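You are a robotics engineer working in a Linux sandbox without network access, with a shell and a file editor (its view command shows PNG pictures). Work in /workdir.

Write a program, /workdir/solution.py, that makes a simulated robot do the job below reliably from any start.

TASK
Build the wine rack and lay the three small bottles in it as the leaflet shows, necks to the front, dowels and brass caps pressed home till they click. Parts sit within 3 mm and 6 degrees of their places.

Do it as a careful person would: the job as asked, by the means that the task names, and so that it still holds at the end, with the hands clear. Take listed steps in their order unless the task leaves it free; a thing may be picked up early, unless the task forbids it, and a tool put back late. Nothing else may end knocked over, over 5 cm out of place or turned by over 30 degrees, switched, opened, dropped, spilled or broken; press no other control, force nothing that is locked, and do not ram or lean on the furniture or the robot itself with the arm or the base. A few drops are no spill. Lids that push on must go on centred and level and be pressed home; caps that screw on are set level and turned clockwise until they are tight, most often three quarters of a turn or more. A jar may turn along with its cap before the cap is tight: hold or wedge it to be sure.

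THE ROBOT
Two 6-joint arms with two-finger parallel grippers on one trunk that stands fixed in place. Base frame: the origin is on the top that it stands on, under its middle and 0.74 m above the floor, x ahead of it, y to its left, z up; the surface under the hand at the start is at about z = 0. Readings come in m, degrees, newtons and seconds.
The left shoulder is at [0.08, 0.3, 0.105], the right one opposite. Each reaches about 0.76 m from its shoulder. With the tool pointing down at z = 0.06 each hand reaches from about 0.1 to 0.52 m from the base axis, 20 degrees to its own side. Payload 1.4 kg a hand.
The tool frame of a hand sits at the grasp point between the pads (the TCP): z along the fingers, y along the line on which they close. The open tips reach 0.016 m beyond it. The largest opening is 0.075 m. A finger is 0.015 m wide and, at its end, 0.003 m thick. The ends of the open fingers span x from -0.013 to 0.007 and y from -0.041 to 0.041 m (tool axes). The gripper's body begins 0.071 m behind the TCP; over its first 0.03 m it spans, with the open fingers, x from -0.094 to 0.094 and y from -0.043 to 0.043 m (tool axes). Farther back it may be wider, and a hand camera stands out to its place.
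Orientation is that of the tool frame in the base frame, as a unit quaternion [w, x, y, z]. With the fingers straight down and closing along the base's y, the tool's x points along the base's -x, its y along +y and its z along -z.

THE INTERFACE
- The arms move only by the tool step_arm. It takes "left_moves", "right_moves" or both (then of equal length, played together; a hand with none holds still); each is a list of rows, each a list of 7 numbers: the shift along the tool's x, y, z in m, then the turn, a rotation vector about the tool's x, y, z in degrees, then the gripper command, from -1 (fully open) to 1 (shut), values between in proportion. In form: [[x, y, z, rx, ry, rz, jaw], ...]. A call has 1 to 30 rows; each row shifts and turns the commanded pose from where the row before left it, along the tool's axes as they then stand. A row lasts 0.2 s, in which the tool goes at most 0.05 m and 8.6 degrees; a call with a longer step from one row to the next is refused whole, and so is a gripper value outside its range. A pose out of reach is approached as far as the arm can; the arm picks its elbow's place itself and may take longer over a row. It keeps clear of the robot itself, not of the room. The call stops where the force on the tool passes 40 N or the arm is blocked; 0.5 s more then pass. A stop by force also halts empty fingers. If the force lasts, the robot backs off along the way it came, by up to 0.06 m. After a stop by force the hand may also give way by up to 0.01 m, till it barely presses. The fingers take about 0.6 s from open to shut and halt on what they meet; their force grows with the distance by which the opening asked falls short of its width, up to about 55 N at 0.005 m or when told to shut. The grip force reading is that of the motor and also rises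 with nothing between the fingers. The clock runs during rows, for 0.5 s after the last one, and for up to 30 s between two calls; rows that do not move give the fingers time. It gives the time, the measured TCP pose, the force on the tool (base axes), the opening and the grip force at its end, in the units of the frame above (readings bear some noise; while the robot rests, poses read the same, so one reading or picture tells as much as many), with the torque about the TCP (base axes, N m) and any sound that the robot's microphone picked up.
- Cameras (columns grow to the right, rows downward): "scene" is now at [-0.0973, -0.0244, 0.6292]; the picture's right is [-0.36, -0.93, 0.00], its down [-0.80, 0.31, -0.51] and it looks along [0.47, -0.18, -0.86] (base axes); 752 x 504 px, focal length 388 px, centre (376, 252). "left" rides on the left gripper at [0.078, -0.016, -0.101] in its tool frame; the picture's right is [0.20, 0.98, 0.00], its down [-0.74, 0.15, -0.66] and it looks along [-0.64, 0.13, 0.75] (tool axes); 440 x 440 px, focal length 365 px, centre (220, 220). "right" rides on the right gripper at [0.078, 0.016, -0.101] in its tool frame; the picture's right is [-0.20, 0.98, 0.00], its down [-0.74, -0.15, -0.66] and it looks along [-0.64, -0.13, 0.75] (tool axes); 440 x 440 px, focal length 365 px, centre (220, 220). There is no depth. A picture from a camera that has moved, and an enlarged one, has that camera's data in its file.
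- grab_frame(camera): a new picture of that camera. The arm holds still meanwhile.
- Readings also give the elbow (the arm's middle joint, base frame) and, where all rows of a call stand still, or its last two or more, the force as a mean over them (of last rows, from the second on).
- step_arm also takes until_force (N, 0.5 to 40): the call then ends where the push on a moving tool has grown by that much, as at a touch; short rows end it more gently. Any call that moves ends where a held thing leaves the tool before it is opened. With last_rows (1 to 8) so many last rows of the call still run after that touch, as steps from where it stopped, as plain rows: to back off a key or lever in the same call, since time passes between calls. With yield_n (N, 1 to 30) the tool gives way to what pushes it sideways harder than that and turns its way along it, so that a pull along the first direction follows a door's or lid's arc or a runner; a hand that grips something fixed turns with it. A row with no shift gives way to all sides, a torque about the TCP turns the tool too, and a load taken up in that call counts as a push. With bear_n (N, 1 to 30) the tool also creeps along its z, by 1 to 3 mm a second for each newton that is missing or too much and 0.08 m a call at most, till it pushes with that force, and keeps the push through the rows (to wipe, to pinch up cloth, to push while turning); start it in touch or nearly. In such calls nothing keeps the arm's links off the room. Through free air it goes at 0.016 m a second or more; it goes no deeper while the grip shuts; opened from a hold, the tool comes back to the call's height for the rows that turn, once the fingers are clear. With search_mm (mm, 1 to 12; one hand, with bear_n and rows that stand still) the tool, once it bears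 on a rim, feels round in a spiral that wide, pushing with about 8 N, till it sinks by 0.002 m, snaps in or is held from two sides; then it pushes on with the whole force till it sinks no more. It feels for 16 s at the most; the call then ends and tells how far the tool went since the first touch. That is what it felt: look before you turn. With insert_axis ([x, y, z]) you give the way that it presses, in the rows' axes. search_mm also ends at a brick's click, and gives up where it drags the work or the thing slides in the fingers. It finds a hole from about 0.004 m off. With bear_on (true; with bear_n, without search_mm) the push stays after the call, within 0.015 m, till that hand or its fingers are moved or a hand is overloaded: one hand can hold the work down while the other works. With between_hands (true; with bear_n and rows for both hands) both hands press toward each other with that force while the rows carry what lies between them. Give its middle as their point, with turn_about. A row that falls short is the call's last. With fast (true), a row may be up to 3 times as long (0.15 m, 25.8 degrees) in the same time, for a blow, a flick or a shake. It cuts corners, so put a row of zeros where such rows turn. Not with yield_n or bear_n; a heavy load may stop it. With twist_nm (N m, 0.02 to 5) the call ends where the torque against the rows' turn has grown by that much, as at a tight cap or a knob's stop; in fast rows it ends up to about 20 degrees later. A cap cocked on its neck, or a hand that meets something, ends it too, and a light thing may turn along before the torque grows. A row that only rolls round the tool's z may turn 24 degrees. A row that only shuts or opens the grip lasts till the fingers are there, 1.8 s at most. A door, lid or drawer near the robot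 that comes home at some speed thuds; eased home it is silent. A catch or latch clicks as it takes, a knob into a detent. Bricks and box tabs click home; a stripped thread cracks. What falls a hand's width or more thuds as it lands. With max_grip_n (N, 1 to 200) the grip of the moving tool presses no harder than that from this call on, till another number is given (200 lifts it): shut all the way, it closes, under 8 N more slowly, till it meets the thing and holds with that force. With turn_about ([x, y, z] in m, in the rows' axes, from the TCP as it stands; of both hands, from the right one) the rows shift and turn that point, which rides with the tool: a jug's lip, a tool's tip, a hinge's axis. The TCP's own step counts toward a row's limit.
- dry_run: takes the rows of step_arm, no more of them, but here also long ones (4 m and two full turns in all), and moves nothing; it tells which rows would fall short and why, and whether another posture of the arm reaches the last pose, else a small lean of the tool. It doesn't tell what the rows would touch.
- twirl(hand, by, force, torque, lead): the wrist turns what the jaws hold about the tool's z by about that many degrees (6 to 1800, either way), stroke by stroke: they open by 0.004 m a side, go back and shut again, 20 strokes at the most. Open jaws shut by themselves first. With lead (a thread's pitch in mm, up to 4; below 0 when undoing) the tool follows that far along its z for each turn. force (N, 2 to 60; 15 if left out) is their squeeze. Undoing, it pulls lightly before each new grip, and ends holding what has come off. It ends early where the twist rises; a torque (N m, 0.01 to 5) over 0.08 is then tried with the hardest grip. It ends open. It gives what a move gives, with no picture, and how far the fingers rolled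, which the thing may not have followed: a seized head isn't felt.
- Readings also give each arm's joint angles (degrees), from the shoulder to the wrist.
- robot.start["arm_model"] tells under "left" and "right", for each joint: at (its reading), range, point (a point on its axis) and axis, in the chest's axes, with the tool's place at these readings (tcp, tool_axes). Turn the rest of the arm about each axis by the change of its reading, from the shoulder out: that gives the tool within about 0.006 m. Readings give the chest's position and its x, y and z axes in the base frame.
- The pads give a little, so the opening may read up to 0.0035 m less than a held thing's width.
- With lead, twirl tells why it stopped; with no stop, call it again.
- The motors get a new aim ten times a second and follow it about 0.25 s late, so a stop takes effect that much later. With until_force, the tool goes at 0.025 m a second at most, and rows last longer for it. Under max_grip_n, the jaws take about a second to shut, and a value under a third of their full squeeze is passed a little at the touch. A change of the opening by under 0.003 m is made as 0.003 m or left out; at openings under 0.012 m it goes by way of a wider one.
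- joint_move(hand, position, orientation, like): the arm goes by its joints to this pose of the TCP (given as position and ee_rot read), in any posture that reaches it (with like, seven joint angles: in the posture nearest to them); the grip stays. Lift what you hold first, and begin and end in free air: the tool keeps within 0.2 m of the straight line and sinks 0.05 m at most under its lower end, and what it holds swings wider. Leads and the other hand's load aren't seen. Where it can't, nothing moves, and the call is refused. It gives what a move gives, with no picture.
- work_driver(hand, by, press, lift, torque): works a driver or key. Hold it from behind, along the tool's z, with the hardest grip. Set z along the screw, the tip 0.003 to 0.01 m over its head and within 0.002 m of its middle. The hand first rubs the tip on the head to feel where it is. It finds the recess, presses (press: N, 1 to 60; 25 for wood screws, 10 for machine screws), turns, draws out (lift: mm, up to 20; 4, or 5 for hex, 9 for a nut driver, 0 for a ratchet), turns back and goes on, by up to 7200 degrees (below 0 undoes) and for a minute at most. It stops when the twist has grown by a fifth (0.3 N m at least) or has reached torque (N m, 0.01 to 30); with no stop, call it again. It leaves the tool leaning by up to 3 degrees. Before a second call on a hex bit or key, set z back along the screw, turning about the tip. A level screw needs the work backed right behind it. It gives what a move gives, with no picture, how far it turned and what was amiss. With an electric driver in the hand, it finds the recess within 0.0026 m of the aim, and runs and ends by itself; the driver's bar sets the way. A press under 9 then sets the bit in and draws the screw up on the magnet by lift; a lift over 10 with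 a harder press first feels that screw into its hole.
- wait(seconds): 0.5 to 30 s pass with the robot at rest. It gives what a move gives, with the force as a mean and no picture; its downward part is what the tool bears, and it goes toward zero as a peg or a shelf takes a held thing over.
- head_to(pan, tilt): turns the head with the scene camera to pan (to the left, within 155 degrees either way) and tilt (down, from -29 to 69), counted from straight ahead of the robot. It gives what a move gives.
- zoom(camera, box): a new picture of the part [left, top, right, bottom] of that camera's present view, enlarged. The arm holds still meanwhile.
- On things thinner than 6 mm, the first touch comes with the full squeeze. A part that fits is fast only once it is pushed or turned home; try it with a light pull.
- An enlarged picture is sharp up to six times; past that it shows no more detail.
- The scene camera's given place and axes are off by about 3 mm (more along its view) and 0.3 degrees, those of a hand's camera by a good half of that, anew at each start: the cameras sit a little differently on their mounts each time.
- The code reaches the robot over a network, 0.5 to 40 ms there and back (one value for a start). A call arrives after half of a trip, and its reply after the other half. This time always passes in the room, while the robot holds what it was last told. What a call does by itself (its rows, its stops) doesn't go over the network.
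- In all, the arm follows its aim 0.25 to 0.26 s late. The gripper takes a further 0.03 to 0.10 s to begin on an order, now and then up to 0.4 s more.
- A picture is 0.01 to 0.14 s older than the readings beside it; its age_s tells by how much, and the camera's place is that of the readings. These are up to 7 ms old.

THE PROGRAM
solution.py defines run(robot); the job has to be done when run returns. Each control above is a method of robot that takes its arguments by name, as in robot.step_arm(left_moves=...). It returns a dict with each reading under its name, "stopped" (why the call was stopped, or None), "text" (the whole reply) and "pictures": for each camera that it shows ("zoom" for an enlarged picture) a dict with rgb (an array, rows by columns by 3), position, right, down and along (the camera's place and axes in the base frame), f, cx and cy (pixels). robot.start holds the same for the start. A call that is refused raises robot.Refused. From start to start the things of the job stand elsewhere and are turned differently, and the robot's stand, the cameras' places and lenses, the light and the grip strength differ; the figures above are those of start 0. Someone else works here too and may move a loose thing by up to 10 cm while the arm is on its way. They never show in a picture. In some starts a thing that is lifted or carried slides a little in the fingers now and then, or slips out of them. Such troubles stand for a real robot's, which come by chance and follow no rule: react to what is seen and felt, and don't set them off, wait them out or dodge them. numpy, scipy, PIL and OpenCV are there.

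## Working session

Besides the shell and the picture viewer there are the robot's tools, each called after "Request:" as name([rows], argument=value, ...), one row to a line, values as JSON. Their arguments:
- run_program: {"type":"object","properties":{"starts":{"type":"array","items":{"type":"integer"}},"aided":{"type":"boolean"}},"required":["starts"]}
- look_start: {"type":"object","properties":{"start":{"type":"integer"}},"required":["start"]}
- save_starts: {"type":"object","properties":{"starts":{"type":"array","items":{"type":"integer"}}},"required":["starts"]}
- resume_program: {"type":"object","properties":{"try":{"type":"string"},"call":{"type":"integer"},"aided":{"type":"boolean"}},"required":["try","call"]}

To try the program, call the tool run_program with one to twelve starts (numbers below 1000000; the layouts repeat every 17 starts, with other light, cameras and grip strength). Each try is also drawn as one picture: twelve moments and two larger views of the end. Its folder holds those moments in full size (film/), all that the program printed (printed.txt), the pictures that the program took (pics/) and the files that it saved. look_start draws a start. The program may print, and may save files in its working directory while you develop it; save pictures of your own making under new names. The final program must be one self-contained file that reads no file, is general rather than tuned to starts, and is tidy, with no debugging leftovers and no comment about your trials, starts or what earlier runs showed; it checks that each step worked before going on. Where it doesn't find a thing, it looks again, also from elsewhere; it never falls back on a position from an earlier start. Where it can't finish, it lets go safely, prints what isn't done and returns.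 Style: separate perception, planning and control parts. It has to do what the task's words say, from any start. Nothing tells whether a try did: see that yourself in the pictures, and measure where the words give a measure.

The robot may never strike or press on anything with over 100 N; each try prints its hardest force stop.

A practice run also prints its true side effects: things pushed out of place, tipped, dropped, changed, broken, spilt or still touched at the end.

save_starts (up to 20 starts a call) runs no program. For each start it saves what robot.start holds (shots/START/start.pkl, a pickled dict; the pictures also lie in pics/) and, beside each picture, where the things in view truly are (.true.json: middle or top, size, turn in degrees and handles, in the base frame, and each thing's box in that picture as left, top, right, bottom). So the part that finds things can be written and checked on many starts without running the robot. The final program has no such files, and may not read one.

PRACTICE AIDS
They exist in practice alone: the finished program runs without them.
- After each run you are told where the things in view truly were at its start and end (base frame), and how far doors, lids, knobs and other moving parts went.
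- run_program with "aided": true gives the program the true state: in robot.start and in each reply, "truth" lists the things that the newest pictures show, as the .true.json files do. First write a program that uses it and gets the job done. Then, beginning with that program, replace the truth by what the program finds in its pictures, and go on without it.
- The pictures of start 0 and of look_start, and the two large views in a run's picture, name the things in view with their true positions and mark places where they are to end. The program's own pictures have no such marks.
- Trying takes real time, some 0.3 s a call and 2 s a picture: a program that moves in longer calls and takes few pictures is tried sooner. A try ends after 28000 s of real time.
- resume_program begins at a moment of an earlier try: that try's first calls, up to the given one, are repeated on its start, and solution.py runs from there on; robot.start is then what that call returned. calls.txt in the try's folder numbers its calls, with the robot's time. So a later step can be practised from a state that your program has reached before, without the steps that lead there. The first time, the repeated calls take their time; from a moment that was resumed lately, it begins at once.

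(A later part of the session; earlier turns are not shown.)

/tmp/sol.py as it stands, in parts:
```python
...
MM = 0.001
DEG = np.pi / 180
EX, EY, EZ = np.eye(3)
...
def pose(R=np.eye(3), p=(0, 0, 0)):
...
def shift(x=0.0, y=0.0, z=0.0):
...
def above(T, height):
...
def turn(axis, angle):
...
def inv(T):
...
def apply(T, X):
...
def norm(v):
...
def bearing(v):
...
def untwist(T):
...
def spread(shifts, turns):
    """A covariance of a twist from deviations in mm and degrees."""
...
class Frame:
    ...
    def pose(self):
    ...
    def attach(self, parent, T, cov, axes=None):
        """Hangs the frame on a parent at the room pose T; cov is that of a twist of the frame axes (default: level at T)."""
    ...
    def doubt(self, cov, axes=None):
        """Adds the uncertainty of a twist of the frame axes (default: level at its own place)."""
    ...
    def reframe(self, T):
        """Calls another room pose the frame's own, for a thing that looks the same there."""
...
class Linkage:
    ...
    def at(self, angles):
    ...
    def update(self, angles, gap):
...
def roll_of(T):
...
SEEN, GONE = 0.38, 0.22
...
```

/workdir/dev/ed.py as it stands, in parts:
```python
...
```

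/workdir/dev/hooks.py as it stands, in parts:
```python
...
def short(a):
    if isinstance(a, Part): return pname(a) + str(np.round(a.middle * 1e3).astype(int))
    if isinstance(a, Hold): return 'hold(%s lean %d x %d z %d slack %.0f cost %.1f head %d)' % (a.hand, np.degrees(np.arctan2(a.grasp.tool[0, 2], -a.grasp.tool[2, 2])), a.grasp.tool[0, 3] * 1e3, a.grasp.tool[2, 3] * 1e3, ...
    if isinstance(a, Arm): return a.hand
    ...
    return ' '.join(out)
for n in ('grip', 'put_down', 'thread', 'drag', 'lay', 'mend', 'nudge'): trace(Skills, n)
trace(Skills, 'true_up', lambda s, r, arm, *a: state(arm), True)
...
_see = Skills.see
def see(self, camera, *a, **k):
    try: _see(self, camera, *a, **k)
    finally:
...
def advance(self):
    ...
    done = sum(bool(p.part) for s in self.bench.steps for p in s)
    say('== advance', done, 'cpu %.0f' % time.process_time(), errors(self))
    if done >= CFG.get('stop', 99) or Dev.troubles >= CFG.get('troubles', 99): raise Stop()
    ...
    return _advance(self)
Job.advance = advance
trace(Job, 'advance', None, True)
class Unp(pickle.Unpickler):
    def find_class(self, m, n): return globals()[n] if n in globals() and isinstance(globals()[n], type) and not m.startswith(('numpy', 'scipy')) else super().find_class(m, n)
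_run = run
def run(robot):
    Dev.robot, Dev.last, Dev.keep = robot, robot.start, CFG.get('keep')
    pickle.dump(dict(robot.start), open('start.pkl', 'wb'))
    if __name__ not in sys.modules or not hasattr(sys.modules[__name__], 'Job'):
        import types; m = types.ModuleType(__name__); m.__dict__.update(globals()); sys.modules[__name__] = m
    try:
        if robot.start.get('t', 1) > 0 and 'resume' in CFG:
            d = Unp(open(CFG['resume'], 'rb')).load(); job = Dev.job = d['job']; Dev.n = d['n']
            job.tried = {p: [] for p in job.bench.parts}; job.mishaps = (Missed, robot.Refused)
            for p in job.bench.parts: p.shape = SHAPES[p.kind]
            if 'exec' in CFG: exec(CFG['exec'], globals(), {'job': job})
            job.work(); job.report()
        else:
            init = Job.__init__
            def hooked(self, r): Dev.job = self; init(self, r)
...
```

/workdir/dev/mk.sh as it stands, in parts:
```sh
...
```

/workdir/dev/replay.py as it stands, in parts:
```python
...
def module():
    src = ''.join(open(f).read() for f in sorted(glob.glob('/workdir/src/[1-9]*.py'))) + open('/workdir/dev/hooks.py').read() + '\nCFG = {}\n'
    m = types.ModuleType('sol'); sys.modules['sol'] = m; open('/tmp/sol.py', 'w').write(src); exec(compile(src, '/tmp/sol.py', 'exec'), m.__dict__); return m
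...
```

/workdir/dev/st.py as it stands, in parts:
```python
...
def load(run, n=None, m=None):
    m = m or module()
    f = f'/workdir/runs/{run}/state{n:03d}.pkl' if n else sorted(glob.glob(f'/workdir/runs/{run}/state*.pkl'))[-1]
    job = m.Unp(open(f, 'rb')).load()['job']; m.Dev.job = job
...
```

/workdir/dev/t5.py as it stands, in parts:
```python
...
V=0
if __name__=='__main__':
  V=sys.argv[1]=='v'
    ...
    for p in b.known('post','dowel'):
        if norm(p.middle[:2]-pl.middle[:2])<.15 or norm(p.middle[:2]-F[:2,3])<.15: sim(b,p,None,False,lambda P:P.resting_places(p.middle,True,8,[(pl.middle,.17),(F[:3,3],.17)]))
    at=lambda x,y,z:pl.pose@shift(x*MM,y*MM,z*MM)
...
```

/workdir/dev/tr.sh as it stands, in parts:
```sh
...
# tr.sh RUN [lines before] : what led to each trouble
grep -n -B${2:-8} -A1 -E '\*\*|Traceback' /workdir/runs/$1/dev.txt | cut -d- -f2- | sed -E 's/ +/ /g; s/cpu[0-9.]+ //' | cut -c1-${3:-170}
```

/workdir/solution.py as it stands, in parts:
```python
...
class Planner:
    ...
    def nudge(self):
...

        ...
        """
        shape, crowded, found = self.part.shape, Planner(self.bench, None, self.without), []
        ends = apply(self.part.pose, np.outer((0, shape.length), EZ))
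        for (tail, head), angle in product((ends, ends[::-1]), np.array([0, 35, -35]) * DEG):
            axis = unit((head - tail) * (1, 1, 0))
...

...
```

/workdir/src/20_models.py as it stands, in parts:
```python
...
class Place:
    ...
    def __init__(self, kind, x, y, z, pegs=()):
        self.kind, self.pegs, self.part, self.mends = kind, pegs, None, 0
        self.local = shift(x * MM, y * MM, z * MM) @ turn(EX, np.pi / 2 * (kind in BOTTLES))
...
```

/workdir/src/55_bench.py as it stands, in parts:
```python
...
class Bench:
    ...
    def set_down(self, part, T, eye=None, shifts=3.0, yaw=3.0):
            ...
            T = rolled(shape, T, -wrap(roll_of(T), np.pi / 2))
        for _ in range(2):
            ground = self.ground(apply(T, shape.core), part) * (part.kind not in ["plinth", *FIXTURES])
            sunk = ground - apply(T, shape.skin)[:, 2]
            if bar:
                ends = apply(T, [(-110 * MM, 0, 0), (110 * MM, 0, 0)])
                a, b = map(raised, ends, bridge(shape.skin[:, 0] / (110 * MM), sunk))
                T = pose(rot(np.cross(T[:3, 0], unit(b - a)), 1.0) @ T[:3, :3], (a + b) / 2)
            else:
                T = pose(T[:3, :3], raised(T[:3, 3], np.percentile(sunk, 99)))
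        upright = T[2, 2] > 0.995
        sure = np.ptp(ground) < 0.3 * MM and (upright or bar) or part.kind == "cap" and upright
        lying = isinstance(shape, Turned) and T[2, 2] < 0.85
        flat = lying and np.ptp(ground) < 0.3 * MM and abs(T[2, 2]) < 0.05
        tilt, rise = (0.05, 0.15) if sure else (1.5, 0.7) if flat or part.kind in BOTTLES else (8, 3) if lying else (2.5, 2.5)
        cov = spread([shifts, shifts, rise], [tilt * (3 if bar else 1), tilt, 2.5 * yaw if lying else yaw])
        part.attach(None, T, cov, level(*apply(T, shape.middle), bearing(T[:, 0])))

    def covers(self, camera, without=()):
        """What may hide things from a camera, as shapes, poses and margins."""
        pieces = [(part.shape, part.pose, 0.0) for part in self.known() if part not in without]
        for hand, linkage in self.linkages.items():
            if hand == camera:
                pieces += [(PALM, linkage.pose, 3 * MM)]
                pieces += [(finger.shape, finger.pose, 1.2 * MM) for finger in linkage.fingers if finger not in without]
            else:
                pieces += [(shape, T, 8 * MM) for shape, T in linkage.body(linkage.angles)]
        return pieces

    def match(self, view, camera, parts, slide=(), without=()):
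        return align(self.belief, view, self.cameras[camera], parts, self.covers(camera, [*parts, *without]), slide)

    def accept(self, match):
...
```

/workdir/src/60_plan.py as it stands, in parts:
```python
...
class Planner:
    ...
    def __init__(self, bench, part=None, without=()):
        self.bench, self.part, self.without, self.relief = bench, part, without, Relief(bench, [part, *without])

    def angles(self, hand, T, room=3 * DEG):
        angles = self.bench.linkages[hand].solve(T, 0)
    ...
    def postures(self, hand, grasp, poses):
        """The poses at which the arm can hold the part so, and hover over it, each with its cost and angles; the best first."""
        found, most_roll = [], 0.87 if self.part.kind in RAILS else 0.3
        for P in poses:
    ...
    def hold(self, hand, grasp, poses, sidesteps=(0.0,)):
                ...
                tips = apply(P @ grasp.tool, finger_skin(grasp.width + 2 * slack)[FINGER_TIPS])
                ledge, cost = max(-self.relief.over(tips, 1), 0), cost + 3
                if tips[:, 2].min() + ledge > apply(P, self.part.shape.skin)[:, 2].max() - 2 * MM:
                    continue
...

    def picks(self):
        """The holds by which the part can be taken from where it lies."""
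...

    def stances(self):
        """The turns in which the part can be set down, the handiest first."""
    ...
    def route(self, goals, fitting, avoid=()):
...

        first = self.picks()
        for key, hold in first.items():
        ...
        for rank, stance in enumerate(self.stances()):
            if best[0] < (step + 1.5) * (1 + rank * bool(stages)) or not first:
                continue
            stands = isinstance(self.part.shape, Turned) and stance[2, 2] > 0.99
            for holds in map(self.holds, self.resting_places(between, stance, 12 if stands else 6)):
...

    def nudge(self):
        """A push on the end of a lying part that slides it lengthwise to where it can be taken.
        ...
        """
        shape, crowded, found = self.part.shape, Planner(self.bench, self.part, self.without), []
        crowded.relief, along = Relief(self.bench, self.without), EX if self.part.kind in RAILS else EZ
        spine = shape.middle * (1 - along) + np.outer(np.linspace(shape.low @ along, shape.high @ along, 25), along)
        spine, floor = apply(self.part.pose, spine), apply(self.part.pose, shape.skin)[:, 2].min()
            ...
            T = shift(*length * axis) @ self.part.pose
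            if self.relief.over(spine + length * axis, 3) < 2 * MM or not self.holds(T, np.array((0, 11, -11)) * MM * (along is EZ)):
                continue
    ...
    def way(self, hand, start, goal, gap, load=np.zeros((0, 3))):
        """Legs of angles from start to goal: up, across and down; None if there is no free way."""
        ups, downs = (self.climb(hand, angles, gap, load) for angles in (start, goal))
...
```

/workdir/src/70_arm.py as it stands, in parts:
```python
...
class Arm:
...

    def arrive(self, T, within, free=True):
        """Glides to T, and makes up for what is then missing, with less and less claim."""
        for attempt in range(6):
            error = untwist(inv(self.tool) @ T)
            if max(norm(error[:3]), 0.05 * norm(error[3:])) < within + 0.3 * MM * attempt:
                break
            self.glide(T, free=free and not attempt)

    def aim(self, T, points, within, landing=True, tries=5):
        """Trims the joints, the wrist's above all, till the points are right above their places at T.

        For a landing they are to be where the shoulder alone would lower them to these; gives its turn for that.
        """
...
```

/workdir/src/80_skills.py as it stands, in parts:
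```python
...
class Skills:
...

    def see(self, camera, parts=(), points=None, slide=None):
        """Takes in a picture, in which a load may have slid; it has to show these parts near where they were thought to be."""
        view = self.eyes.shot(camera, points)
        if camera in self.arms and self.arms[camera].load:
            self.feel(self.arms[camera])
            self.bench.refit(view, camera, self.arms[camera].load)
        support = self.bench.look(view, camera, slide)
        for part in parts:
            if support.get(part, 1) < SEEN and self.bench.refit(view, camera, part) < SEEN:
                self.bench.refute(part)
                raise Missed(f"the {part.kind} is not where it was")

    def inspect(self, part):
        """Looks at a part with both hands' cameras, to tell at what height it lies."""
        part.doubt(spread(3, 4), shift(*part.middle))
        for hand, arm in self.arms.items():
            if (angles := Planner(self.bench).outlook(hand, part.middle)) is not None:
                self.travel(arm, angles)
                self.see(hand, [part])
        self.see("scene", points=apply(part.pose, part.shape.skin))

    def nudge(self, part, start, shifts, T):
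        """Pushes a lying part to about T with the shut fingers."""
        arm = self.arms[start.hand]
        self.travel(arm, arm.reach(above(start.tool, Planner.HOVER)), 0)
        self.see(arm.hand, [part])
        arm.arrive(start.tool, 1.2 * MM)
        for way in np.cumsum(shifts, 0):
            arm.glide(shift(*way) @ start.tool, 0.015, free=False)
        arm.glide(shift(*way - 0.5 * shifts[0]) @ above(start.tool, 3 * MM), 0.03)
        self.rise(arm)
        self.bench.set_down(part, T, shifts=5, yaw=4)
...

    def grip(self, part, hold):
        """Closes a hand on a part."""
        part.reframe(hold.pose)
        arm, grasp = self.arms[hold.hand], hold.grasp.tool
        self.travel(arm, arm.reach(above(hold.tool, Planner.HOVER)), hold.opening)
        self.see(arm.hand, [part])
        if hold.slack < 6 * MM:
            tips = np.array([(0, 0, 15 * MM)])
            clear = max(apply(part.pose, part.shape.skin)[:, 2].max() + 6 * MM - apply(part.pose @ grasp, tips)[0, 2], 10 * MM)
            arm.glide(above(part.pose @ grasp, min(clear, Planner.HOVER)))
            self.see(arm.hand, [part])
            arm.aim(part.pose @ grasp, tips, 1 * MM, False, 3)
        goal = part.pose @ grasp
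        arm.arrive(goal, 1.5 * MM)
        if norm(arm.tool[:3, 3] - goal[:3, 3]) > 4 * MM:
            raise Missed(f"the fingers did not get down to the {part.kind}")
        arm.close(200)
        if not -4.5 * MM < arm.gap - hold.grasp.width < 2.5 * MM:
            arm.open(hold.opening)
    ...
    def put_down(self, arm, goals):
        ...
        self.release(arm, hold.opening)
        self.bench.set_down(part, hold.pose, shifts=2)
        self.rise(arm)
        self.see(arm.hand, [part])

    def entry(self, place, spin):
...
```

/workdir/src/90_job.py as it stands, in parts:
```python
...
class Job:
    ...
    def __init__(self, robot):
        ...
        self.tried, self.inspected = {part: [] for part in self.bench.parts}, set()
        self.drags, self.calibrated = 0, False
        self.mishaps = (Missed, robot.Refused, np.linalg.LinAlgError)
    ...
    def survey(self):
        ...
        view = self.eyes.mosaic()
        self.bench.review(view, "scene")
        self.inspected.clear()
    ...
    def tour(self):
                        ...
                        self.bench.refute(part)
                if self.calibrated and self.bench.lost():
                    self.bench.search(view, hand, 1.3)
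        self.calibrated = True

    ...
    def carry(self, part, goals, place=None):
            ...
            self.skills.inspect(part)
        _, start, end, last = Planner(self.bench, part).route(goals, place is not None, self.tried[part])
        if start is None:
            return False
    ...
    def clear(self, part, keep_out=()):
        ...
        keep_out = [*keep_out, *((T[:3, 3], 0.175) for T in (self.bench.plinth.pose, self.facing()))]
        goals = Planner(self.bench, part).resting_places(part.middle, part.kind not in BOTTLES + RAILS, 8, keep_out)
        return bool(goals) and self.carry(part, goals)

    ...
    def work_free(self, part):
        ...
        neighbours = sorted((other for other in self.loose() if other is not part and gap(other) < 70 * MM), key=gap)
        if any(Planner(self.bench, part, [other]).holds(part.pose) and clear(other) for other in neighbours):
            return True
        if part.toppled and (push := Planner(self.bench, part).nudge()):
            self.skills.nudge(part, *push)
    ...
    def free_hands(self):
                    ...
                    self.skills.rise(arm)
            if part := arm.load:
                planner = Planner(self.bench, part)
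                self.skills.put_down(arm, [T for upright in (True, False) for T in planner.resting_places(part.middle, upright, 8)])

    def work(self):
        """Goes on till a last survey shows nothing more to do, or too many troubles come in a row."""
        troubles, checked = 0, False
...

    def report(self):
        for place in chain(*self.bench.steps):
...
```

```bash
cd /workdir/dev; cat > e.py <<'EOF'
from ed import *
sub(60,'''        self.bench, self.part, self.without, self.relief = bench, part, without, Relief(bench, [part, *without])
''','''        self.bench, self.part, self.without, self.relief = bench, part, without, Relief(bench, [part, *without])
        self.kind = part.kind if part else None
''')
s=open(path(60)).read(); a=s.index('    def angles(self'); open(path(60),'w').write(s[:a]+s[a:].replace('self.part.kind','self.kind'))
sub(60,'''        shape, crowded, found = self.part.shape, Planner(self.bench, self.part, self.without), []
        crowded.relief, along = Relief(self.bench, self.without), EX if self.kind in RAILS else EZ
''','''        shape, crowded, found = self.part.shape, Planner(self.bench, None, self.without), []
        along = EX if self.kind in RAILS else EZ
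''')
sub(60,'''not self.holds(T, np.array((0, 11, -11)) * MM * (along is EZ)):''','''not self.picks(T):''')
between(60,'    def picks(','    def stances(','''    def picks(self, T):
        """The holds by which the part can be taken from where it lies at T."""
        rolls = self.kind in ("dowel", "post", "cap") and T[2, 2] < 0.85
        return self.holds(T, np.array((0, 6, -6, 11, -11) if rolls else (0,)) * MM)

''')
sub(60,'first = self.picks()','first = self.picks(self.part.pose)')
sub(60,'''        kind = self.kind
        holds = [self.hold(hand, grasp, [T]) for hand, grasp, T in product(SIDE, grasps(kind), variants(kind, self.part.pose)) if grasp.risk < 2]
''','''        choices = product(SIDE, grasps(self.kind), variants(self.kind, self.part.pose))
        holds = [self.hold(hand, grasp, [T]) for hand, grasp, T in choices if grasp.risk < 2]
''')
# arm
sub(70,'''    SLACK = ''','''    STRAIN = np.array([1, 1, 1, 1.5, 1.5, 1.5]) * DEG
    SLACK = ''')
between(70,'    def arrive(','    def aim(','''    def arrive(self, T, within, free=True):
        """Glides to T, and makes up for what is then missing, with less and less claim, unless something holds it back."""
        for attempt in range(6):
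            error = untwist(inv(self.tool) @ T)
            if max(norm(error[:3]), 0.05 * norm(error[3:])) < within + 0.3 * MM * attempt:
                break
            droop, friction = self.lags(self.angles)
            if attempt and (np.abs(self.command - self.motors - droop) > friction + self.STRAIN).any():
                break
            self.glide(T, free=free and not attempt)

''')
# skills
between(80,'    def see(','    def nudge(','''    def see(self, camera, parts=(), points=None, slide=None):
        """Takes in a picture, in which a load may have slid; it has to show these parts near where they were thought to be."""
        view = self.eyes.shot(camera, points)
        if camera in self.arms and self.arms[camera].load:
            self.feel(self.arms[camera])
            self.bench.refit(view, camera, self.arms[camera].load)
        support = self.bench.look(view, camera, slide)
        for part in parts:
            if support.get(part, 1) < SEEN:
                support[part] = self.bench.refit(view, camera, part)
                self.expect(part, support[part] > SEEN)
        return support

    def expect(self, part, there):
        if not there:
            self.bench.refute(part)
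            raise Missed(f"the {part.kind} is not where it was")

    def inspect(self, part):
        """Looks at a part with both hands' cameras, to tell whether it is there and at what height."""
        part.doubt(spread(3, 4), shift(*part.middle))
        looks = []
        for hand, arm in self.arms.items():
            if (angles := Planner(self.bench).outlook(hand, part.middle)) is not None:
                self.travel(arm, angles)
                looks.append(self.see(hand, [part]))
        looks.append(self.see("scene", points=apply(part.pose, part.shape.skin)))
        best = max((support[part] for support in looks if part in support), default=1)
        self.expect(part, best > 0.55 and not self.bench.overlaps(part))

''')
between(80,'    def grip(','        if norm(arm.tool[:3, 3] - goal','''    def grip(self, part, hold):
        """Closes a hand on a part."""
        part.reframe(hold.pose)
        arm, grasp = self.arms[hold.hand], hold.grasp.tool
        self.travel(arm, arm.reach(above(hold.tool, Planner.HOVER)), hold.opening)
        self.see(arm.hand, [part])
        if hold.slack < 6 * MM or hold.sidestep:
            tips = np.array([(0, 0, 15 * MM)])
            clear = max(apply(part.pose, part.shape.skin)[:, 2].max() + 6 * MM - apply(part.pose @ grasp, tips)[0, 2], 10 * MM)
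            arm.glide(above(part.pose @ grasp, min(clear, Planner.HOVER)))
            self.see(arm.hand, [part])
            arm.aim(part.pose @ grasp, tips, 1 * MM, False, 3)
        goal = part.pose @ grasp @ shift(y=hold.sidestep)
        if hold.sidestep:
            arm.arrive(above(part.pose @ grasp, hold.ledge - 1 * MM), 1.2 * MM, False)
            arm.glide(above(goal, hold.ledge - 1.5 * MM), 0.012, free=False)
        arm.arrive(goal, 1.5 * MM, not hold.sidestep)
''')
sub(80,'''        self.bench.set_down(part, hold.pose, shifts=2)
        self.rise(arm)
        self.see(arm.hand, [part])
''','''        tipped = abs(arm.tool[2, 1]) > 0.5
        self.bench.set_down(part, hold.pose, shifts=5 if tipped else 2)
        if tipped:
            arm.glide(arm.tool @ shift(z=-30 * MM), 0.04, free=False)
        self.rise(arm)
        self.see(arm.hand, [part])

    def unload(self, arm):
        """Lowers the load onto whatever is below it, and lets it go there."""
        part, hand = arm.load, np.r_[finger_skin(arm.gap), HAND_SKIN[arm.hand]]
        room = Planner(self.bench, part).relief.over(np.r_[apply(part.pose, part.shape.skin), apply(arm.tool, hand)], 1)
        with suppress(Missed):
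            arm.glide(above(arm.tool, -max(room, 0)), 0.04, free=False)
        self.release(arm, arm.gap + 10 * MM)
        self.bench.lose(part)
        self.rise(arm)
''')
# job
sub(90,'self.drags, self.calibrated = 0, False','self.drags, self.troubles, self.calibrated = 0, 0, False')
sub(90,'self.bench.review(view, "scene")','self.bench.review(view, "scene", insist=self.troubles > 2)')
sub(90,'''                if self.calibrated and self.bench.lost():
                    self.bench.search(view, hand, 1.3)
''','''                self.bench.search(view, hand, 1.3 if self.calibrated else 1.0)
''')
sub(90,'''        _, start, end, last = Planner(self.bench, part).route(goals, place is not None, self.tried[part])
''','''        planner = Planner(self.bench, part)
        if place and part.kind in RAILS and not part.upright:
            goals, place = planner.tipping_places(), None
        _, start, end, last = planner.route(goals, place is not None, self.tried[part])
''')
sub(90,'''        goals = Planner(self.bench, part).resting_places(part.middle, part.kind not in BOTTLES + RAILS, 8, keep_out)
        return bool(goals) and self.carry(part, goals)''','''        planner = Planner(self.bench, part)
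        return self.carry(part, planner.resting_places(part.middle, planner.stances()[0], 8, keep_out))''')
sub(60,'''        first = self.picks(self.part.pose)
''','''        first = self.picks(self.part.pose)
        if not first or not goals:
            return least([])
''')
sub(60,' * bool(stages)) or not first:',' * bool(stages)):')
sub(90,'[other]).holds(part.pose) and','[other]).picks(part.pose) and')
sub(90,'if part.toppled and (push','if (part.toppled or part.kind in RAILS) and (push')
between(90,'''            if part := arm.load:
                planner''','    def report(','''            for _ in range(2):
                if part := arm.load:
                    planner = Planner(self.bench, part)
                    goals = [T for stance in planner.stances() for T in planner.resting_places(part.middle, stance, 8)]
                    with suppress(Missed):
                        self.skills.put_down(arm, goals)
            if arm.load:
                self.skills.unload(arm)

    def work(self):
        """Goes on till a last survey shows nothing more to do, or too many troubles come in a row."""
        checked = False
        for _ in range(self.MOST_STEPS):
            try:
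                if self.troubles:
                    self.free_hands()
                busy, self.troubles = self.advance(), 0
                if checked and not busy:
                    return
                checked = not busy
                self.bench.stale |= checked
            except self.mishaps as trouble:
                print(f"Trouble: {trouble}.")
                self.troubles, self.bench.stale = self.troubles + 1, True
                if self.troubles == self.MOST_TROUBLES:
                    break
        for step in (self.free_hands, self.park):
            with suppress(*self.mishaps):
                step()

''')
sub('hooks.py','''    try: _see(self, camera, *a, **k)''','''    try: return _see(self, camera, *a, **k)''')
sub('hooks.py',"('grip', 'put_down',","('grip', 'unload', 'put_down',")
sub('hooks.py',"head %d)' % (","head %d side %.0f ledge %.1f)' % (");sub('hooks.py',"np.degrees(bearing(-a.tool[:, 0])))","np.degrees(bearing(-a.tool[:, 0])), a.sidestep * 1e3, a.ledge * 1e3)")
sub('st.py',"    for p in job.bench.parts: p.shape","    job.troubles = getattr(job, 'troubles', 0)\n    for p in job.bench.parts: p.shape")
sub('st.py',"    f = f'/workdir/runs","    f = run if run.endswith('.pkl') else f'/workdir/runs")
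sub('t5.py','P.resting_places(p.middle,True,','P.resting_places(p.middle,np.eye(4),')
EOF
python e.py; cat > ps.py <<'EOF'
"""ps.py RUN [N] [steps]: plays the job on from a saved state with the skills replaced by their planned outcomes (checks ways too)"""
import sys,time,numpy as np,st
def play(m,job,steps=12,verbose=True):
    b=job.bench;S=m.Skills;log=[]
    def say(*a):
        log.append(' '.join(map(str,a)))
        if verbose: print('  ',*a,flush=True)
    for a in job.arms.values(): a.linkage.update(m.PARKED[a.hand],.075);a.load=None
    def go(self,arm,angles,gap=None):
        load=np.zeros((0,3)) if arm.load is None else m.apply(arm.load.offset,arm.load.shape.skin)
        legs=m.Planner(b).way(arm.hand,arm.angles,angles,max(arm.gap,gap or 0),load)
        if legs is None: raise m.Missed('no free way')
        arm.gap=arm.gap if gap is None else gap;arm.linkage.update(angles,arm.gap)
    def glide(self,T,*a,**k): self.linkage.update(self.reach(T),self.gap)
    def close(self,f): self.gap=self.want
    def open_(self,g): self.gap=g
    _grip=S.grip
    def grip(self,part,hold):
        say('grip',m.short(part),m.short(hold),'room %.0f'%(1e3*m.Planner(b).own_room(hold.hand,self.arms[hold.hand].reach(hold.tool),hold.opening)));self.arms[hold.hand].want=hold.grasp.width-.0012;return _grip(self,part,hold)
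    def thread(self,arm,place,spin): glide(arm,b.plinth.pose@place.local@spin@m.inv(arm.load.offset));say('fit',m.short(place))
    def seat(self,arm,place,spin): arm.load.clicked=True
    def drag(self,place,hold,target):
        say('drag',m.short(place),m.short(hold));b.plinth.attach(None,target if not place.clicks else m.shift(*(target-b.plinth.pose)[:3,3])@b.plinth.pose,m.spread(1,1))
    _put=S.put_down
    def put(self,arm,goals):
        p=arm.load;_put(self,arm,goals);say('put',m.short(p),'up %.2f roll %.0f'%(p.pose[2,2],np.degrees(m.roll_of(p.pose))))
    _n=S.nudge
    def nudge(self,part,*a): _n(self,part,*a);say('nudge',m.short(part),m.short(a[0]))
    nothing=lambda *a,**k:None
    S.go,S.grip,S.thread,S.lay,S.seat,S.drag,S.put_down,S.nudge=go,grip,thread,thread,seat,drag,put,nudge
    S.see=lambda *a,**k:{};S.inspect=nothing;m.Arm.glide=m.Arm.arrive=glide;m.Arm.aim=lambda *a,**k:(0,0);m.Arm.close=close;m.Arm.open=open_;m.Arm.relax=nothing
    m.say=nothing;m.Job.survey=m.Job.tour=nothing;job.calibrated=True
    for k in range(steps):
        b.stale=False;t=time.process_time()
        try:
            if not m._advance(job): say('DONE');break
        except m.Missed as e:
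            say('**',e)
            job.troubles+=1
            if job.troubles>3: break
            job.free_hands()
        if time.process_time()-t>6: say('cpu %.0f'%(time.process_time()-t))
    return log
if __name__=='__main__':
    m,job=st.load(sys.argv[1],int(sys.argv[2]) if len(sys.argv)>2 else None)
    play(m,job,int(sys.argv[3]) if len(sys.argv)>3 else 8)
EOF
echo 134; python ps.py /tmp/rs.pkl 0 6 & (sleep 1; python ps.py 019_start107 0 6 > /tmp/o.txt 2>&1); wait; echo 107; cat /tmp/o.txt
```

```text
134
   grip low_back[332  83  21] hold(left lean 90 x 74 z 10 slack 7 cost 1.1 head -90 side 0 ledge 0.0) room 202
   put low_back[270 297  10] up 1.00 roll 0
   grip low_back[270 297  10] hold(left lean 10 x 0 z 19 slack 9 cost 1.2 head 0 side 0 ledge 0.0) room 34
   put low_back[195 -55  10] up 1.00 roll 0
   grip low_back[195 -55  10] hold(right lean 10 x 0 z 19 slack 9 cost 0.2 head 119 side 0 ledge 0.0) room 42
   fit place(low back rail 0 60)
   drag place(low back rail 0 60) hold(right lean 0 x 0 z 18 slack 9 cost 0.6 head 101 side 0 ledge 0.0)
   grip low_neck[364 123  25] hold(left lean 20 x 0 z 19 slack 9 cost 0.7 head -90 side 0 ledge 0.0) room 196
   fit place(low neck rail 0 -60)
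   grip rose[ 375 -507   43] hold(right lean -78 x 7 z 72 slack 9 cost 0.3 head 0 side 0 ledge 0.0) room 177
   fit place(rose -37 95)
107
Traceback (most recent call last):
  File "/workdir/dev/ps.py", line 46, in <module>
    play(m,job,int(sys.argv[3]) if len(sys.argv)>3 else 8)
    ~~~~^^^^^^^^^^^^^^^^^^^^^^^^^^^^^^^^^^^^^^^^^^^^^^^^^^
  File "/workdir/dev/ps.py", line 36, in play
    if not m._advance(job): say('DONE');break
           ~~~~~~~~~~^^^^^
  File "/tmp/sol.py", line 2473, in advance
    if self.adopt() or self.mend() or bench.free_places() and (self.make_room() or self.build()):
                                                                                   ~~~~~~~~~~^^
  File "/tmp/sol.py", line 2440, in build
    if self.carry(part, [home], place):
       ~~~~~~~~~~^^^^^^^^^^^^^^^^^^^^^
  File "/tmp/sol.py", line 2350, in carry
    if part.toppled and part not in self.inspected:
                                    ^^^^^^^^^^^^^^
AttributeError: 'Job' object has no attribute 'inspected'
```

```bash
cd /workdir/dev; cat > e.py <<'EOF'
from ed import *
between('ps.py',"if __name__=='__main__':",None,'''def from_bench(s):
    m,job=st.load('022_start119',1);b=m.Unp(open(f'/workdir/dev/bench{s}.pkl','rb')).load()
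    job.bench=job.skills.bench=job.eyes.bench=b;job.tried={p:[] for p in b.parts}
    for p in b.parts:p.shape=m.SHAPES[p.kind]
    for h,a in job.arms.items(): a.linkage=b.linkages[h]
    if b.plinth.pose[:,0]@m.turn(m.EZ,-135*m.DEG)[:,0]<0: b.plinth.reframe(b.plinth.pose@m.turn(m.EZ,np.pi))
    return m,job
if __name__=='__main__':
    m,job=from_bench(sys.argv[1]) if sys.argv[1].isdigit() else st.load(sys.argv[1],int(sys.argv[2]) if len(sys.argv)>2 else None)
    play(m,job,int(sys.argv[3]) if len(sys.argv)>3 else 8)
''')
EOF
python e.py; python ps.py 22 0 30 > /tmp/o.txt 2>&1 &  python ps.py 29 0 8; wait; echo; cat /tmp/o.txt
```

```text
   grip dowel1[165  28  35] hold(right lean 14 x 0 z 37 slack 9 cost 0.1 head 75 side 0 ledge 0.0) room 48
   fit place(dowel -95 -60)
   grip dowel0[165  90  35] hold(right lean 14 x 0 z 37 slack 9 cost 0.3 head 75 side 0 ledge 0.0) room 52
   fit place(dowel 95 -60)
   grip dowel3[166 214  35] hold(right lean 25 x 0 z 37 slack 9 cost 3.2 head 45 side 0 ledge 0.0) room 8
   fit place(dowel -95 60)

   grip dowel1[164  78  35] hold(right lean 14 x 0 z 37 slack 9 cost 0.2 head 75 side 0 ledge 0.0) room 53
   fit place(dowel -95 60)
   grip dowel3[164 140  35] hold(right lean 14 x 0 z 37 slack 9 cost 0.5 head 74 side 0 ledge 0.0) room 28
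   fit place(dowel -95 -60)
   grip dowel2[164 202  35] hold(right lean 35 x 0 z 37 slack 7 cost 1.6 head 105 side 0 ledge 0.0) room 7
   fit place(dowel 95 60)
   grip post3[127 195  41] hold(right lean 58 x -11 z 68 slack 9 cost 0.8 head 90 side 0 ledge 0.0) room 29
   put post3[210  95  50] up 1.00 roll 0
Traceback (most recent call last):
  File "/workdir/dev/ps.py", line 53, in <module>
    play(m,job,int(sys.argv[3]) if len(sys.argv)>3 else 8)
    ~~~~^^^^^^^^^^^^^^^^^^^^^^^^^^^^^^^^^^^^^^^^^^^^^^^^^^
  File "/workdir/dev/ps.py", line 36, in play
    if not m._advance(job): say('DONE');break
           ~~~~~~~~~~^^^^^
  File "/tmp/sol.py", line 2473, in advance
    if self.adopt() or self.mend() or bench.free_places() and (self.make_room() or self.build()):
                                                                                   ~~~~~~~~~~^^
  File "/tmp/sol.py", line 2440, in build
    if self.carry(part, [home], place):
       ~~~~~~~~~~^^^^^^^^^^^^^^^^^^^^^
  File "/tmp/sol.py", line 2356, in carry
    _, start, end, last = planner.route(goals, place is not None, self.tried[part])
                          ~~~~~~~~~~~~~^^^^^^^^^^^^^^^^^^^^^^^^^^^^^^^^^^^^^^^^^^^^
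  File "/tmp/sol.py", line 1603, in route
    stages += [(holds, rest)] * stands
              ~~~~~~~~~~~~~~~~^~~~~~~~
TypeError: can't multiply sequence by non-int of type 'numpy.bool'Traceback (most recent call last):
  File "/workdir/dev/ps.py", line 53, in <module>
    play(m,job,int(sys.argv[3]) if len(sys.argv)>3 else 8)
    ~~~~^^^^^^^^^^^^^^^^^^^^^^^^^^^^^^^^^^^^^^^^^^^^^^^^^^
  File "/workdir/dev/ps.py", line 36, in play
    if not m._advance(job): say('DONE');break
           ~~~~~~~~~~^^^^^
  File "/tmp/sol.py", line 2473, in advance
    if self.adopt() or self.mend() or bench.free_places() and (self.make_room() or self.build()):
                                                                                   ~~~~~~~~~~^^
  File "/tmp/sol.py", line 2440, in build
    if self.carry(part, [home], place):
       ~~~~~~~~~~^^^^^^^^^^^^^^^^^^^^^
  File "/tmp/sol.py", line 2356, in carry
    _, start, end, last = planner.route(goals, place is not None, self.tried[part])
                          ~~~~~~~~~~~~~^^^^^^^^^^^^^^^^^^^^^^^^^^^^^^^^^^^^^^^^^^^^
  File "/tmp/sol.py", line 1603, in route
    stages += [(holds, rest)] * stands
              ~~~~~~~~~~~~~~~~^~~~~~~~
TypeError: can't multiply sequence by non-int of type 'numpy.bool'
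```

```bash
cd /workdir/dev; sed -i 's/stands = isinstance(self.part.shape, Turned) and stance\[2, 2\] > 0.99/stands = stance[2, 2] > 0.99 and self.kind not in RAILS/; s/                stages += \[(holds, rest)\] \* stands/                if stands:\n                    stages.append((holds, rest))/' ../src/60_plan.py; python ps.py 22 0 30 > /tmp/o.txt 2>&1 &  python ps.py 29 0 8; wait; echo; cat /tmp/o.txt
```

```text
   grip dowel1[165  28  35] hold(right lean 14 x 0 z 37 slack 9 cost 0.1 head 75 side 0 ledge 0.0) room 48
   fit place(dowel -95 -60)
   grip dowel0[165  90  35] hold(right lean 14 x 0 z 37 slack 9 cost 0.3 head 75 side 0 ledge 0.0) room 52
   fit place(dowel 95 -60)
   grip dowel3[166 214  35] hold(right lean 25 x 0 z 37 slack 9 cost 3.2 head 45 side 0 ledge 0.0) room 8
   fit place(dowel -95 60)
   grip dowel2[ 94 144   6] hold(right lean -90 x 10 z 24 slack 9 cost 5.1 head -12 side 0 ledge 0.0) room -4
   put dowel2[ 195 -160   22] up 0.00 roll -90
   grip dowel2[ 195 -160   22] hold(right lean 58 x -11 z 38 slack 9 cost 1.3 head -45 side 0 ledge 0.0) room 75
   put dowel2[ 255 -100   40] up 1.00 roll 0
   grip dowel2[ 255 -100   40] hold(left lean 14 x 0 z 37 slack 9 cost 0.8 head -59 side 0 ledge 0.0) room 118
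   fit place(dowel 95 60)
   grip low_back[267 120  19] hold(right lean 10 x 0 z 19 slack 9 cost 1.8 head 89 side 0 ledge 0.0) room 98
   fit place(low back rail 0 60)
   drag place(low back rail 0 60) hold(right lean 0 x 0 z 18 slack 9 cost 0.2 head -27 side 0 ledge 0.0)

   grip dowel1[164  78  35] hold(right lean 14 x 0 z 37 slack 9 cost 0.2 head 75 side 0 ledge 0.0) room 53
   fit place(dowel -95 60)
   grip dowel3[164 140  35] hold(right lean 14 x 0 z 37 slack 9 cost 0.5 head 74 side 0 ledge 0.0) room 28
   fit place(dowel -95 -60)
   grip dowel2[164 202  35] hold(right lean 35 x 0 z 37 slack 7 cost 1.6 head 105 side 0 ledge 0.0) room 7
   fit place(dowel 95 60)
   grip post3[127 195  41] hold(right lean 58 x -11 z 68 slack 9 cost 0.8 head 90 side 0 ledge 0.0) room 29
   put post3[210  95  50] up 1.00 roll 0
   grip dowel0[133 230   6] hold(right lean -46 x 10 z 38 slack 4 cost 9.4 head 76 side 6 ledge 10.9) room -2
   put dowel0[300 -70  40] up 1.00 roll 0
   grip dowel0[300 -70  40] hold(right lean 14 x 0 z 37 slack 9 cost 0.8 head 44 side 0 ledge 0.0) room 137
   fit place(dowel 95 -60)
   grip low_back[265 171  19] hold(left lean 29 x 0 z 19 slack 7 cost 1.1 head -90 side 0 ledge 0.0) room 68
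   fit place(low back rail 0 60)
   grip low_neck[313 170  25] hold(left lean 10 x 0 z 19 slack 9 cost 0.5 head -90 side 0 ledge 0.0) room 145
   fit place(low neck rail 0 -60)
   grip rose[ 318 -461   43] hold(right lean -78 x 7 z 72 slack 9 cost 0.1 head -1 side 0 ledge 0.0) room 139
   fit place(rose -37 95)
   grip chardonnay[ 321 -301   43] hold(right lean -78 x 7 z 72 slack 9 cost 0.0 head -1 side 0 ledge 0.0) room 102
   fit place(chardonnay 37 95)
   grip post0[392  -7  41] hold(right lean 14 x 0 z 45 slack 9 cost 0.5 head 45 side 0 ledge 0.0) room 184
   fit place(post -95 60)
   grip post3[210  95  50] hold(left lean 14 x 0 z 45 slack 9 cost 0.3 head -60 side 0 ledge 0.0) room 69
   fit place(post -95 -60)
   grip post1[215 140  50] hold(right lean 14 x 0 z 45 slack 9 cost 0.6 head 75 side 0 ledge 0.0) room 60
   fit place(post 95 60)
   grip post2[189 271  50] hold(left lean 25 x 0 z 45 slack 9 cost 1.5 head -89 side 0 ledge 0.0) room 9
   fit place(post 95 -60)
   grip top_back[361 170  19] hold(left lean 20 x -34 z 19 slack 9 cost 0.7 head -90 side 0 ledge 0.0) room 167
   fit place(top back rail 0 60)
   grip top_neck[447 254  24] hold(left lean 20 x 24 z 19 slack 9 cost 1.7 head 73 side 0 ledge 0.0) room 196
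   fit place(top neck rail 0 -60)
   grip cap2[ 171 -285   19] hold(right lean -14 x 0 z 19 slack 9 cost 0.7 head -15 side 0 ledge 0.0) room 7
   fit place(cap -95 60)
   grip cap1[ 169 -347   19] hold(right lean 0 x 0 z 18 slack 9 cost 0.6 head -60 side 0 ledge 0.0) room 15
   fit place(cap -95 -60)
   grip cap0[ 168 -409   19] hold(right lean 14 x 0 z 19 slack 9 cost 0.4 head -75 side 0 ledge 0.0) room 22
   fit place(cap 95 60)
   grip cap3[ 167 -472   19] hold(right lean 14 x 0 z 19 slack 9 cost 0.2 head -59 side 0 ledge 0.0) room 20
   fit place(cap 95 -60)
   grip merlot[ 320 -381   43] hold(right lean -78 x 7 z 72 slack 9 cost 0.0 head -1 side 0 ledge 0.0) room 109
   fit place(merlot 0 95)
   DONE
```

```bash
cd /workdir/dev; grep -n -A42 "== advance 3" ../runs/022_start131/dev.txt | head -48 | sed -E 's/ +/ /g; s/cpu[0-9.]+ //' | cut -c1-190; python - <<'EOF'
import ps
m,job=ps.from_bench(29);b=job.bench
p=[p for p in b.known('dowel') if p.toppled][0]
print(p.pose.round(3))
for q in b.known('dowel'):
    if q is not p: b.lose(q)
P=m.Planner(b,p)
for k,h in P.picks(p.pose).items(): print(m.short(h),'%.0f'%(1e3*P.own_room(h.hand,job.arms[h.hand].reach(h.tool),h.opening)))
print([(q.kind,(q.middle*1e3).round()) for q in b.known('post')])
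EOF
```

```text
89:130 179s == advance 3 cpu 30 
90-130 179s inspect dowel0[ 93 147 6]
91-135 188s look left f364 n10 
92-140 200s look right f364 n4 parts_board 0.79|dowel0 0.05
93-140 200s ~~ refit dowel0 loose 0.05 [0. 0. 0.] [0. 0. 0.]
94-140 200s refute dowel0[ 92 147 6]
95-140 200s ** the dowel is not where it was
96-140 200s free_hands
97:142 203s == advance 3 cpu 32 dowel1 [ 206.5 -208.5 21.8]
98-142 203s survey
99-158 214s look scene f1000 n20 
100-159 220s survey: lost [] dowel1 [ 206.6 -208.5 21.8]
101-159 220s inspect dowel0[ 319 -388 23]
102-162 223s look right f364 n8 dowel0 0.44 d[ 0.5 -7.8 2.7]
103-163 223s look scene f1856 n8 dowel0 0.41 d[-1.5 0.8 2.6]
104-163 223s inspect: dowel0[ 318 -395 28] 
105-163 223s clear merlot[ 306 -423 43] 
106-163 223s grip merlot[ 306 -423 43] hold(right lean -78 x 7 z 72 slack 9 cost 0.0 head 1)
107-166 230s look right f364 n7 dowel0 0.09
108-169 234s close: F [1.8 1.6 5.2] gap 51.5 tool [ 329.3 -422.8 50.3]
109-171 236s look right f364 n7 merlot 0.80 d[ 0.2 -0. -0.5]|dowel0 0.02
110-171 236s inhand [ 6.7 0.1 73.3] lean -78.6 roll -0.0 err [-1. -2.6 0.3]
111-171 236s put_down right 
112-174 240s look right f364 n7 merlot 0.67 d[ 0.2 -0.7 -0.2]
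113-174 240s inhand [ 6.7 -0.1 73.2] lean -78.5 roll -0.0 err [ 0.4 -0.2 -0.4]
114-181 249s look right f364 n9 
115:181 249s == advance 3 cpu 39 dowel1 [ 206.7 -208.6 21.8]
116-181 249s survey
117-198 258s look scene f1000 n21 dowel0 0.02
118-199 264s survey: lost [] dowel1 [ 206.6 -208.6 21.8]
119-199 264s clear merlot[ 269 -144 41]
120-199 264s grip merlot[ 269 -144 41] hold(left lean -66 x 7 z 72 slack 9 cost 1.4 head -44)
121-202 270s look left f364 n9 
122-206 276s close: F [-3.5 8.1 0.2] gap 51.0 tool [ 286.3 -161.4 52.1]
123-208 278s look left f364 n8 merlot 0.77 d[0.5 0.8 0.4]
124-208 278s inhand [11.5 -0.3 70.9] lean -65.6 roll -0.2 err [ 2.2 -1.5 -0.8]
125-208 278s put_down left 
126-211 283s look left f364 n5 parts_board 0.81|merlot 0.76 d[ 0.5 -0.8 -0.2]|top_neck 0.89
127-211 283s inhand [11.5 -0.2 70.9] lean -65.5 roll -0.2 err [ 1.9 -0.8 1.1]
128-218 291s look left f364 n5 parts_board 0.80|merlot 0.82 d[1.3 3.4 0.4]|top_neck 0.87
129:218 291s == advance 3 cpu 43 dowel1 [ 206.4 -208.8 21.8]
130-218 291s inspect dowel0[ 371 -319 23]
131-223 298s look right f364 n6 
132-224 298s look scene f1856 n7 dowel0 0.84 d[-4. 1.4 10.8]
133-224 298s inspect: dowel0[ 367 -323 34] 
134-224 298s clear chardonnay[ 304 -344 43] 
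135-224 298s grip chardonnay[ 304 -344 43] hold(right lean -78 x 7 z 72 slack 9 cost 0.0 head 1)
136-227 304s look right f364 n8 
[[ 0.  -1.   0.2  0.1]
 [ 0.   0.2  1.   0.1]
 [-1.  -0.   0.   0. ]
 [ 0.   0.   0.   1. ]]
hold(left lean -105 x 11 z 38 slack 9 cost 9.0 head -105 side -11 ledge 2.9) -3
hold(left lean -90 x 10 z 38 slack 9 cost 6.2 head -101 side -11 ledge 2.9) 14
hold(left lean 110 x -11 z 38 slack 7 cost 7.0 head -97 side -6 ledge 2.6) 5
hold(left lean -90 x 10 z 24 slack 9 cost 6.3 head -101 side 0 ledge 0.0) -5
hold(left lean -70 x 11 z 24 slack 7 cost 10.2 head -97 side -6 ledge 2.5) -1
hold(left lean 90 x -10 z 24 slack 9 cost 6.3 head -101 side 0 ledge 0.0) -5
hold(left lean 110 x -11 z 24 slack 7 cost 10.2 head -97 side -6 ledge 2.5) -1
hold(left lean -70 x 11 z 10 slack 7 cost 7.0 head -97 side -6 ledge 2.6) 5
hold(left lean 75 x -11 z 10 slack 9 cost 9.0 head -105 side -11 ledge 2.9) -3
hold(left lean 90 x -10 z 10 slack 9 cost 6.2 head -101 side -11 ledge 2.9) 14
hold(left lean -90 x 10 z 24 slack 9 cost 4.9 head -12 side 0 ledge 0.0) 1
hold(left lean -90 x 10 z 24 slack 9 cost 4.5 head -12 side 0 ledge 0.0) 1
hold(left lean -90 x 10 z 24 slack 9 cost 5.1 head 168 side 0 ledge 0.0) 1
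hold(left lean -90 x 11 z 24 slack 9 cost 5.6 head 168 side 0 ledge 0.0) -0
hold(left lean -90 x 11 z 24 slack 9 cost 5.0 head -12 side 0 ledge 0.0) 1
hold(left lean -90 x 10 z 24 slack 9 cost 4.9 head -12 side 0 ledge 0.0) 1
hold(left lean -90 x 10 z 24 slack 9 cost 4.5 head -12 side 0 ledge 0.0) 1
hold(left lean -90 x 10 z 24 slack 9 cost 5.1 head 168 side 0 ledge 0.0) 1
hold(left lean -90 x 11 z 24 slack 9 cost 5.6 head 168 side 0 ledge 0.0) -0
hold(left lean -90 x 11 z 24 slack 9 cost 5.0 head -12 side 0 ledge 0.0) 1
hold(right lean -90 x 10 z 38 slack 9 cost 7.0 head 78 side 11 ledge 3.0) 1
hold(right lean 110 x -11 z 38 slack 9 cost 7.5 head 73 side 11 ledge 2.9) 2
hold(right lean -70 x 11 z 10 slack 9 cost 7.5 head 73 side 11 ledge 2.9) 2
hold(right lean 90 x -10 z 10 slack 9 cost 7.0 head 78 side 11 ledge 3.0) 1
hold(right lean -90 x 10 z 24 slack 9 cost 5.1 head -12 side 0 ledge 0.0) -4
hold(right lean -90 x 10 z 24 slack 9 cost 4.7 head -12 side 0 ledge 0.0) -3
hold(right lean -90 x 10 z 24 slack 9 cost 4.7 head 168 side 0 ledge 0.0) -4
hold(right lean -90 x 11 z 24 slack 9 cost 5.3 head 168 side 0 ledge 0.0) -4
hold(right lean -90 x 11 z 24 slack 9 cost 5.2 head -12 side 0 ledge 0.0) -3
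hold(right lean -90 x 10 z 24 slack 9 cost 5.1 head -12 side 0 ledge 0.0) -4
hold(right lean -90 x 10 z 24 slack 9 cost 4.7 head -12 side 0 ledge 0.0) -3
hold(right lean -90 x 10 z 24 slack 9 cost 4.7 head 168 side 0 ledge 0.0) -4
hold(right lean -90 x 11 z 24 slack 9 cost 5.3 head 168 side 0 ledge 0.0) -4
hold(right lean -90 x 11 z 24 slack 9 cost 5.2 head -12 side 0 ledge 0.0) -3
[('post', array([217., 214.,  50.])), ('post', array([216.,  89.,  50.])), ('post', array([199., 135.,  50.])), ('post', array([216.,  27.,  50.]))]
```

```bash
cd /workdir/dev; time ( (for s in 17 18 19 20 21 23 24 25; do python ps.py $s 0 34 > /tmp/ps$s.txt 2>&1; done) & (for s in 26 27 28 29 30 31 32 33; do python ps.py $s 0 34 > /tmp/ps$s.txt 2>&1; done); wait ); for s in 17 18 19 20 21 23 24 25 26 27 28 29 30 31 32 33; do echo "== $s grips $(grep -c grip /tmp/ps$s.txt) $(tail -1 /tmp/ps$s.txt)"; grep -E "\*\*|cpu|nudge|cost ([4-9]|1[0-9])|room -|room [0-4]$|side -?[1-9]" /tmp/ps$s.txt; done
```

```text
== 17 grips 20    DONE
== 18 grips 20    DONE
   grip dowel3[191   8  15] hold(right lean 58 x -11 z 24 slack 7 cost 6.6 head 113 side 11 ledge 11.3) room 45
== 19 grips 21    DONE
== 20 grips 20    DONE
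== 21 grips 20    DONE
== 23 grips 19    DONE
== 24 grips 21    DONE
== 25 grips 22    DONE
== 26 grips 19    DONE
== 27 grips 21    DONE
   grip dowel3[185  22   7] hold(right lean -90 x 10 z 24 slack 4 cost 4.0 head -173 side 0 ledge 0.0) room 16
== 28 grips 20    DONE
== 29 grips 20    ** the cap is nowhere to be seen
   grip dowel2[ 94 144   6] hold(right lean -90 x 10 z 24 slack 9 cost 5.1 head -12 side 0 ledge 0.0) room -4
   grip cap2[ 153 -337   19] hold(right lean 0 x 0 z 18 slack 9 cost 5.2 head -59 side 0 ledge 0.0) room -3
   grip cap1[ 140 -381   19] hold(right lean 0 x 0 z 18 slack 9 cost 1.6 head -89 side 0 ledge 0.0) room 3
   ** the cap is nowhere to be seen
   ** the cap is nowhere to be seen
   ** the cap is nowhere to be seen
   ** the cap is nowhere to be seen
== 30 grips 20    DONE
   grip dowel3[229 236  16] hold(left lean 58 x -11 z 38 slack 5 cost 5.1 head 99 side -11 ledge 6.6) room 15
== 31 grips 21    DONE
   grip dowel2[183 138   6] hold(right lean -46 x 10 z 38 slack 7 cost 3.9 head 82 side 11 ledge 8.4) room 73
== 32 grips 20    DONE
== 33 grips 21    DONE
real	2m0.485s
user	3m43.590s
sys	0m9.337s
```

```bash
cd /workdir/dev; cat > e.py <<'EOF'
from ed import *
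sub(60,'''                ledge, cost = max(-self.relief.over(tips, 1), 0), cost + 3
                if tips[:, 2].min() + ledge > apply(P, self.part.shape.skin)[:, 2].max() - 2 * MM:''','''                ledge, cost = max(-self.relief.over(tips, 1), 0), cost + 4
                raking = tips[FINGER_SIDES[FINGER_TIPS, 1] * sidestep < 0]
                if raking[:, 2].min() + ledge > T[2, 3] - (T[:3, :3] @ grasp.tool[:3, :3].T @ (grasp.tool[:3, 3] * (1, 1, 0)))[2] + grasp.width / 2 - 2 * MM:''')
sub(60,'''                if raking[:, 2].min() + ledge > T[2, 3] - (T[:3, :3] @ grasp.tool[:3, :3].T @ (grasp.tool[:3, 3] * (1, 1, 0)))[2] + grasp.width / 2 - 2 * MM:''',
'''                if raking[:, 2].min() + ledge > apply(P, grasp.tool[:3, 3] * EZ)[2] + min(grasp.width / 2, self.part.shape.radius) - 2 * MM:''')
sub('hooks.py','''Job.advance = advance
''','''Job.advance = advance
_sweep = Arm.sweep
def sweep(self, legs, *a, **k):
    """drop test: opens the jaws part way along a carry"""
    drops = CFG.get('drops')
    if drops and self.load and self.load.state == 'held':
        if not hasattr(Dev, 'rng'):
            Dev.rng = np.random.default_rng(int(abs(Dev.robot.start['pictures']['scene']['position'][0]) * 1e7)); Dev.plan = {kinds: n for kinds, n in drops}
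        for kinds in Dev.plan:
            if any(s in self.load.kind for s in kinds.split()) and Dev.plan[kinds] > 0 and Dev.rng.random() < .6:
                Dev.plan[kinds] -= 1; follow = self.follow
                def cut(path, **kw):
                    del self.follow; n = max(2, int(len(path) * Dev.rng.uniform(.15, .95))); cmds = self.lead(path)
                    say('DROP', short(self.load), 'at', apply(self.linkage.at(path[n - 1]) @ self.load.offset, self.load.shape.middle) * 1e3)
                    self.send(cmds + cmds[-1:], [self.jaw] * max(n - 1, 1) + [jaw_for(self.width + .02)] * (len(cmds) + 1 - max(n - 1, 1)))
                self.follow = cut; break
    return _sweep(self, legs, *a, **k)
Arm.sweep = sweep
''')
EOF
python e.py; for s in 18 22 30 31; do python ps.py $s 0 8 | grep -E "\*\*|cpu|nudge|cost ([4-9]|1[0-9])|room -|room [0-4]$|side -?[1-9]"; done; ./mk.sh 'dict(troubles=8,stop=6)'; python - <<'EOF'
for l in (5,12,15,14,13,1,10): print(l,[s for s in range(136,175) if s%17==l])
EOF
```

```text
   grip dowel0[133 230   6] hold(right lean -46 x 10 z 38 slack 4 cost 10.4 head 76 side 6 ledge 10.9) room -2
   grip dowel3[229 236  16] hold(left lean 58 x -11 z 38 slack 5 cost 6.1 head 99 side -11 ledge 6.6) room 15
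   grip dowel2[183 138   6] hold(right lean -46 x 10 z 38 slack 7 cost 4.9 head 82 side 11 ledge 8.4) room 73
built
5 [141, 158]
12 [148, 165]
15 [151, 168]
14 [150, 167]
13 [149, 166]
1 [137, 154, 171]
10 [146, 163]
```

```bash
cd /workdir/dev; ./mk.sh 'dict(troubles=9,stop=6,drops=[("rail",1)])'
```

```text
built
```

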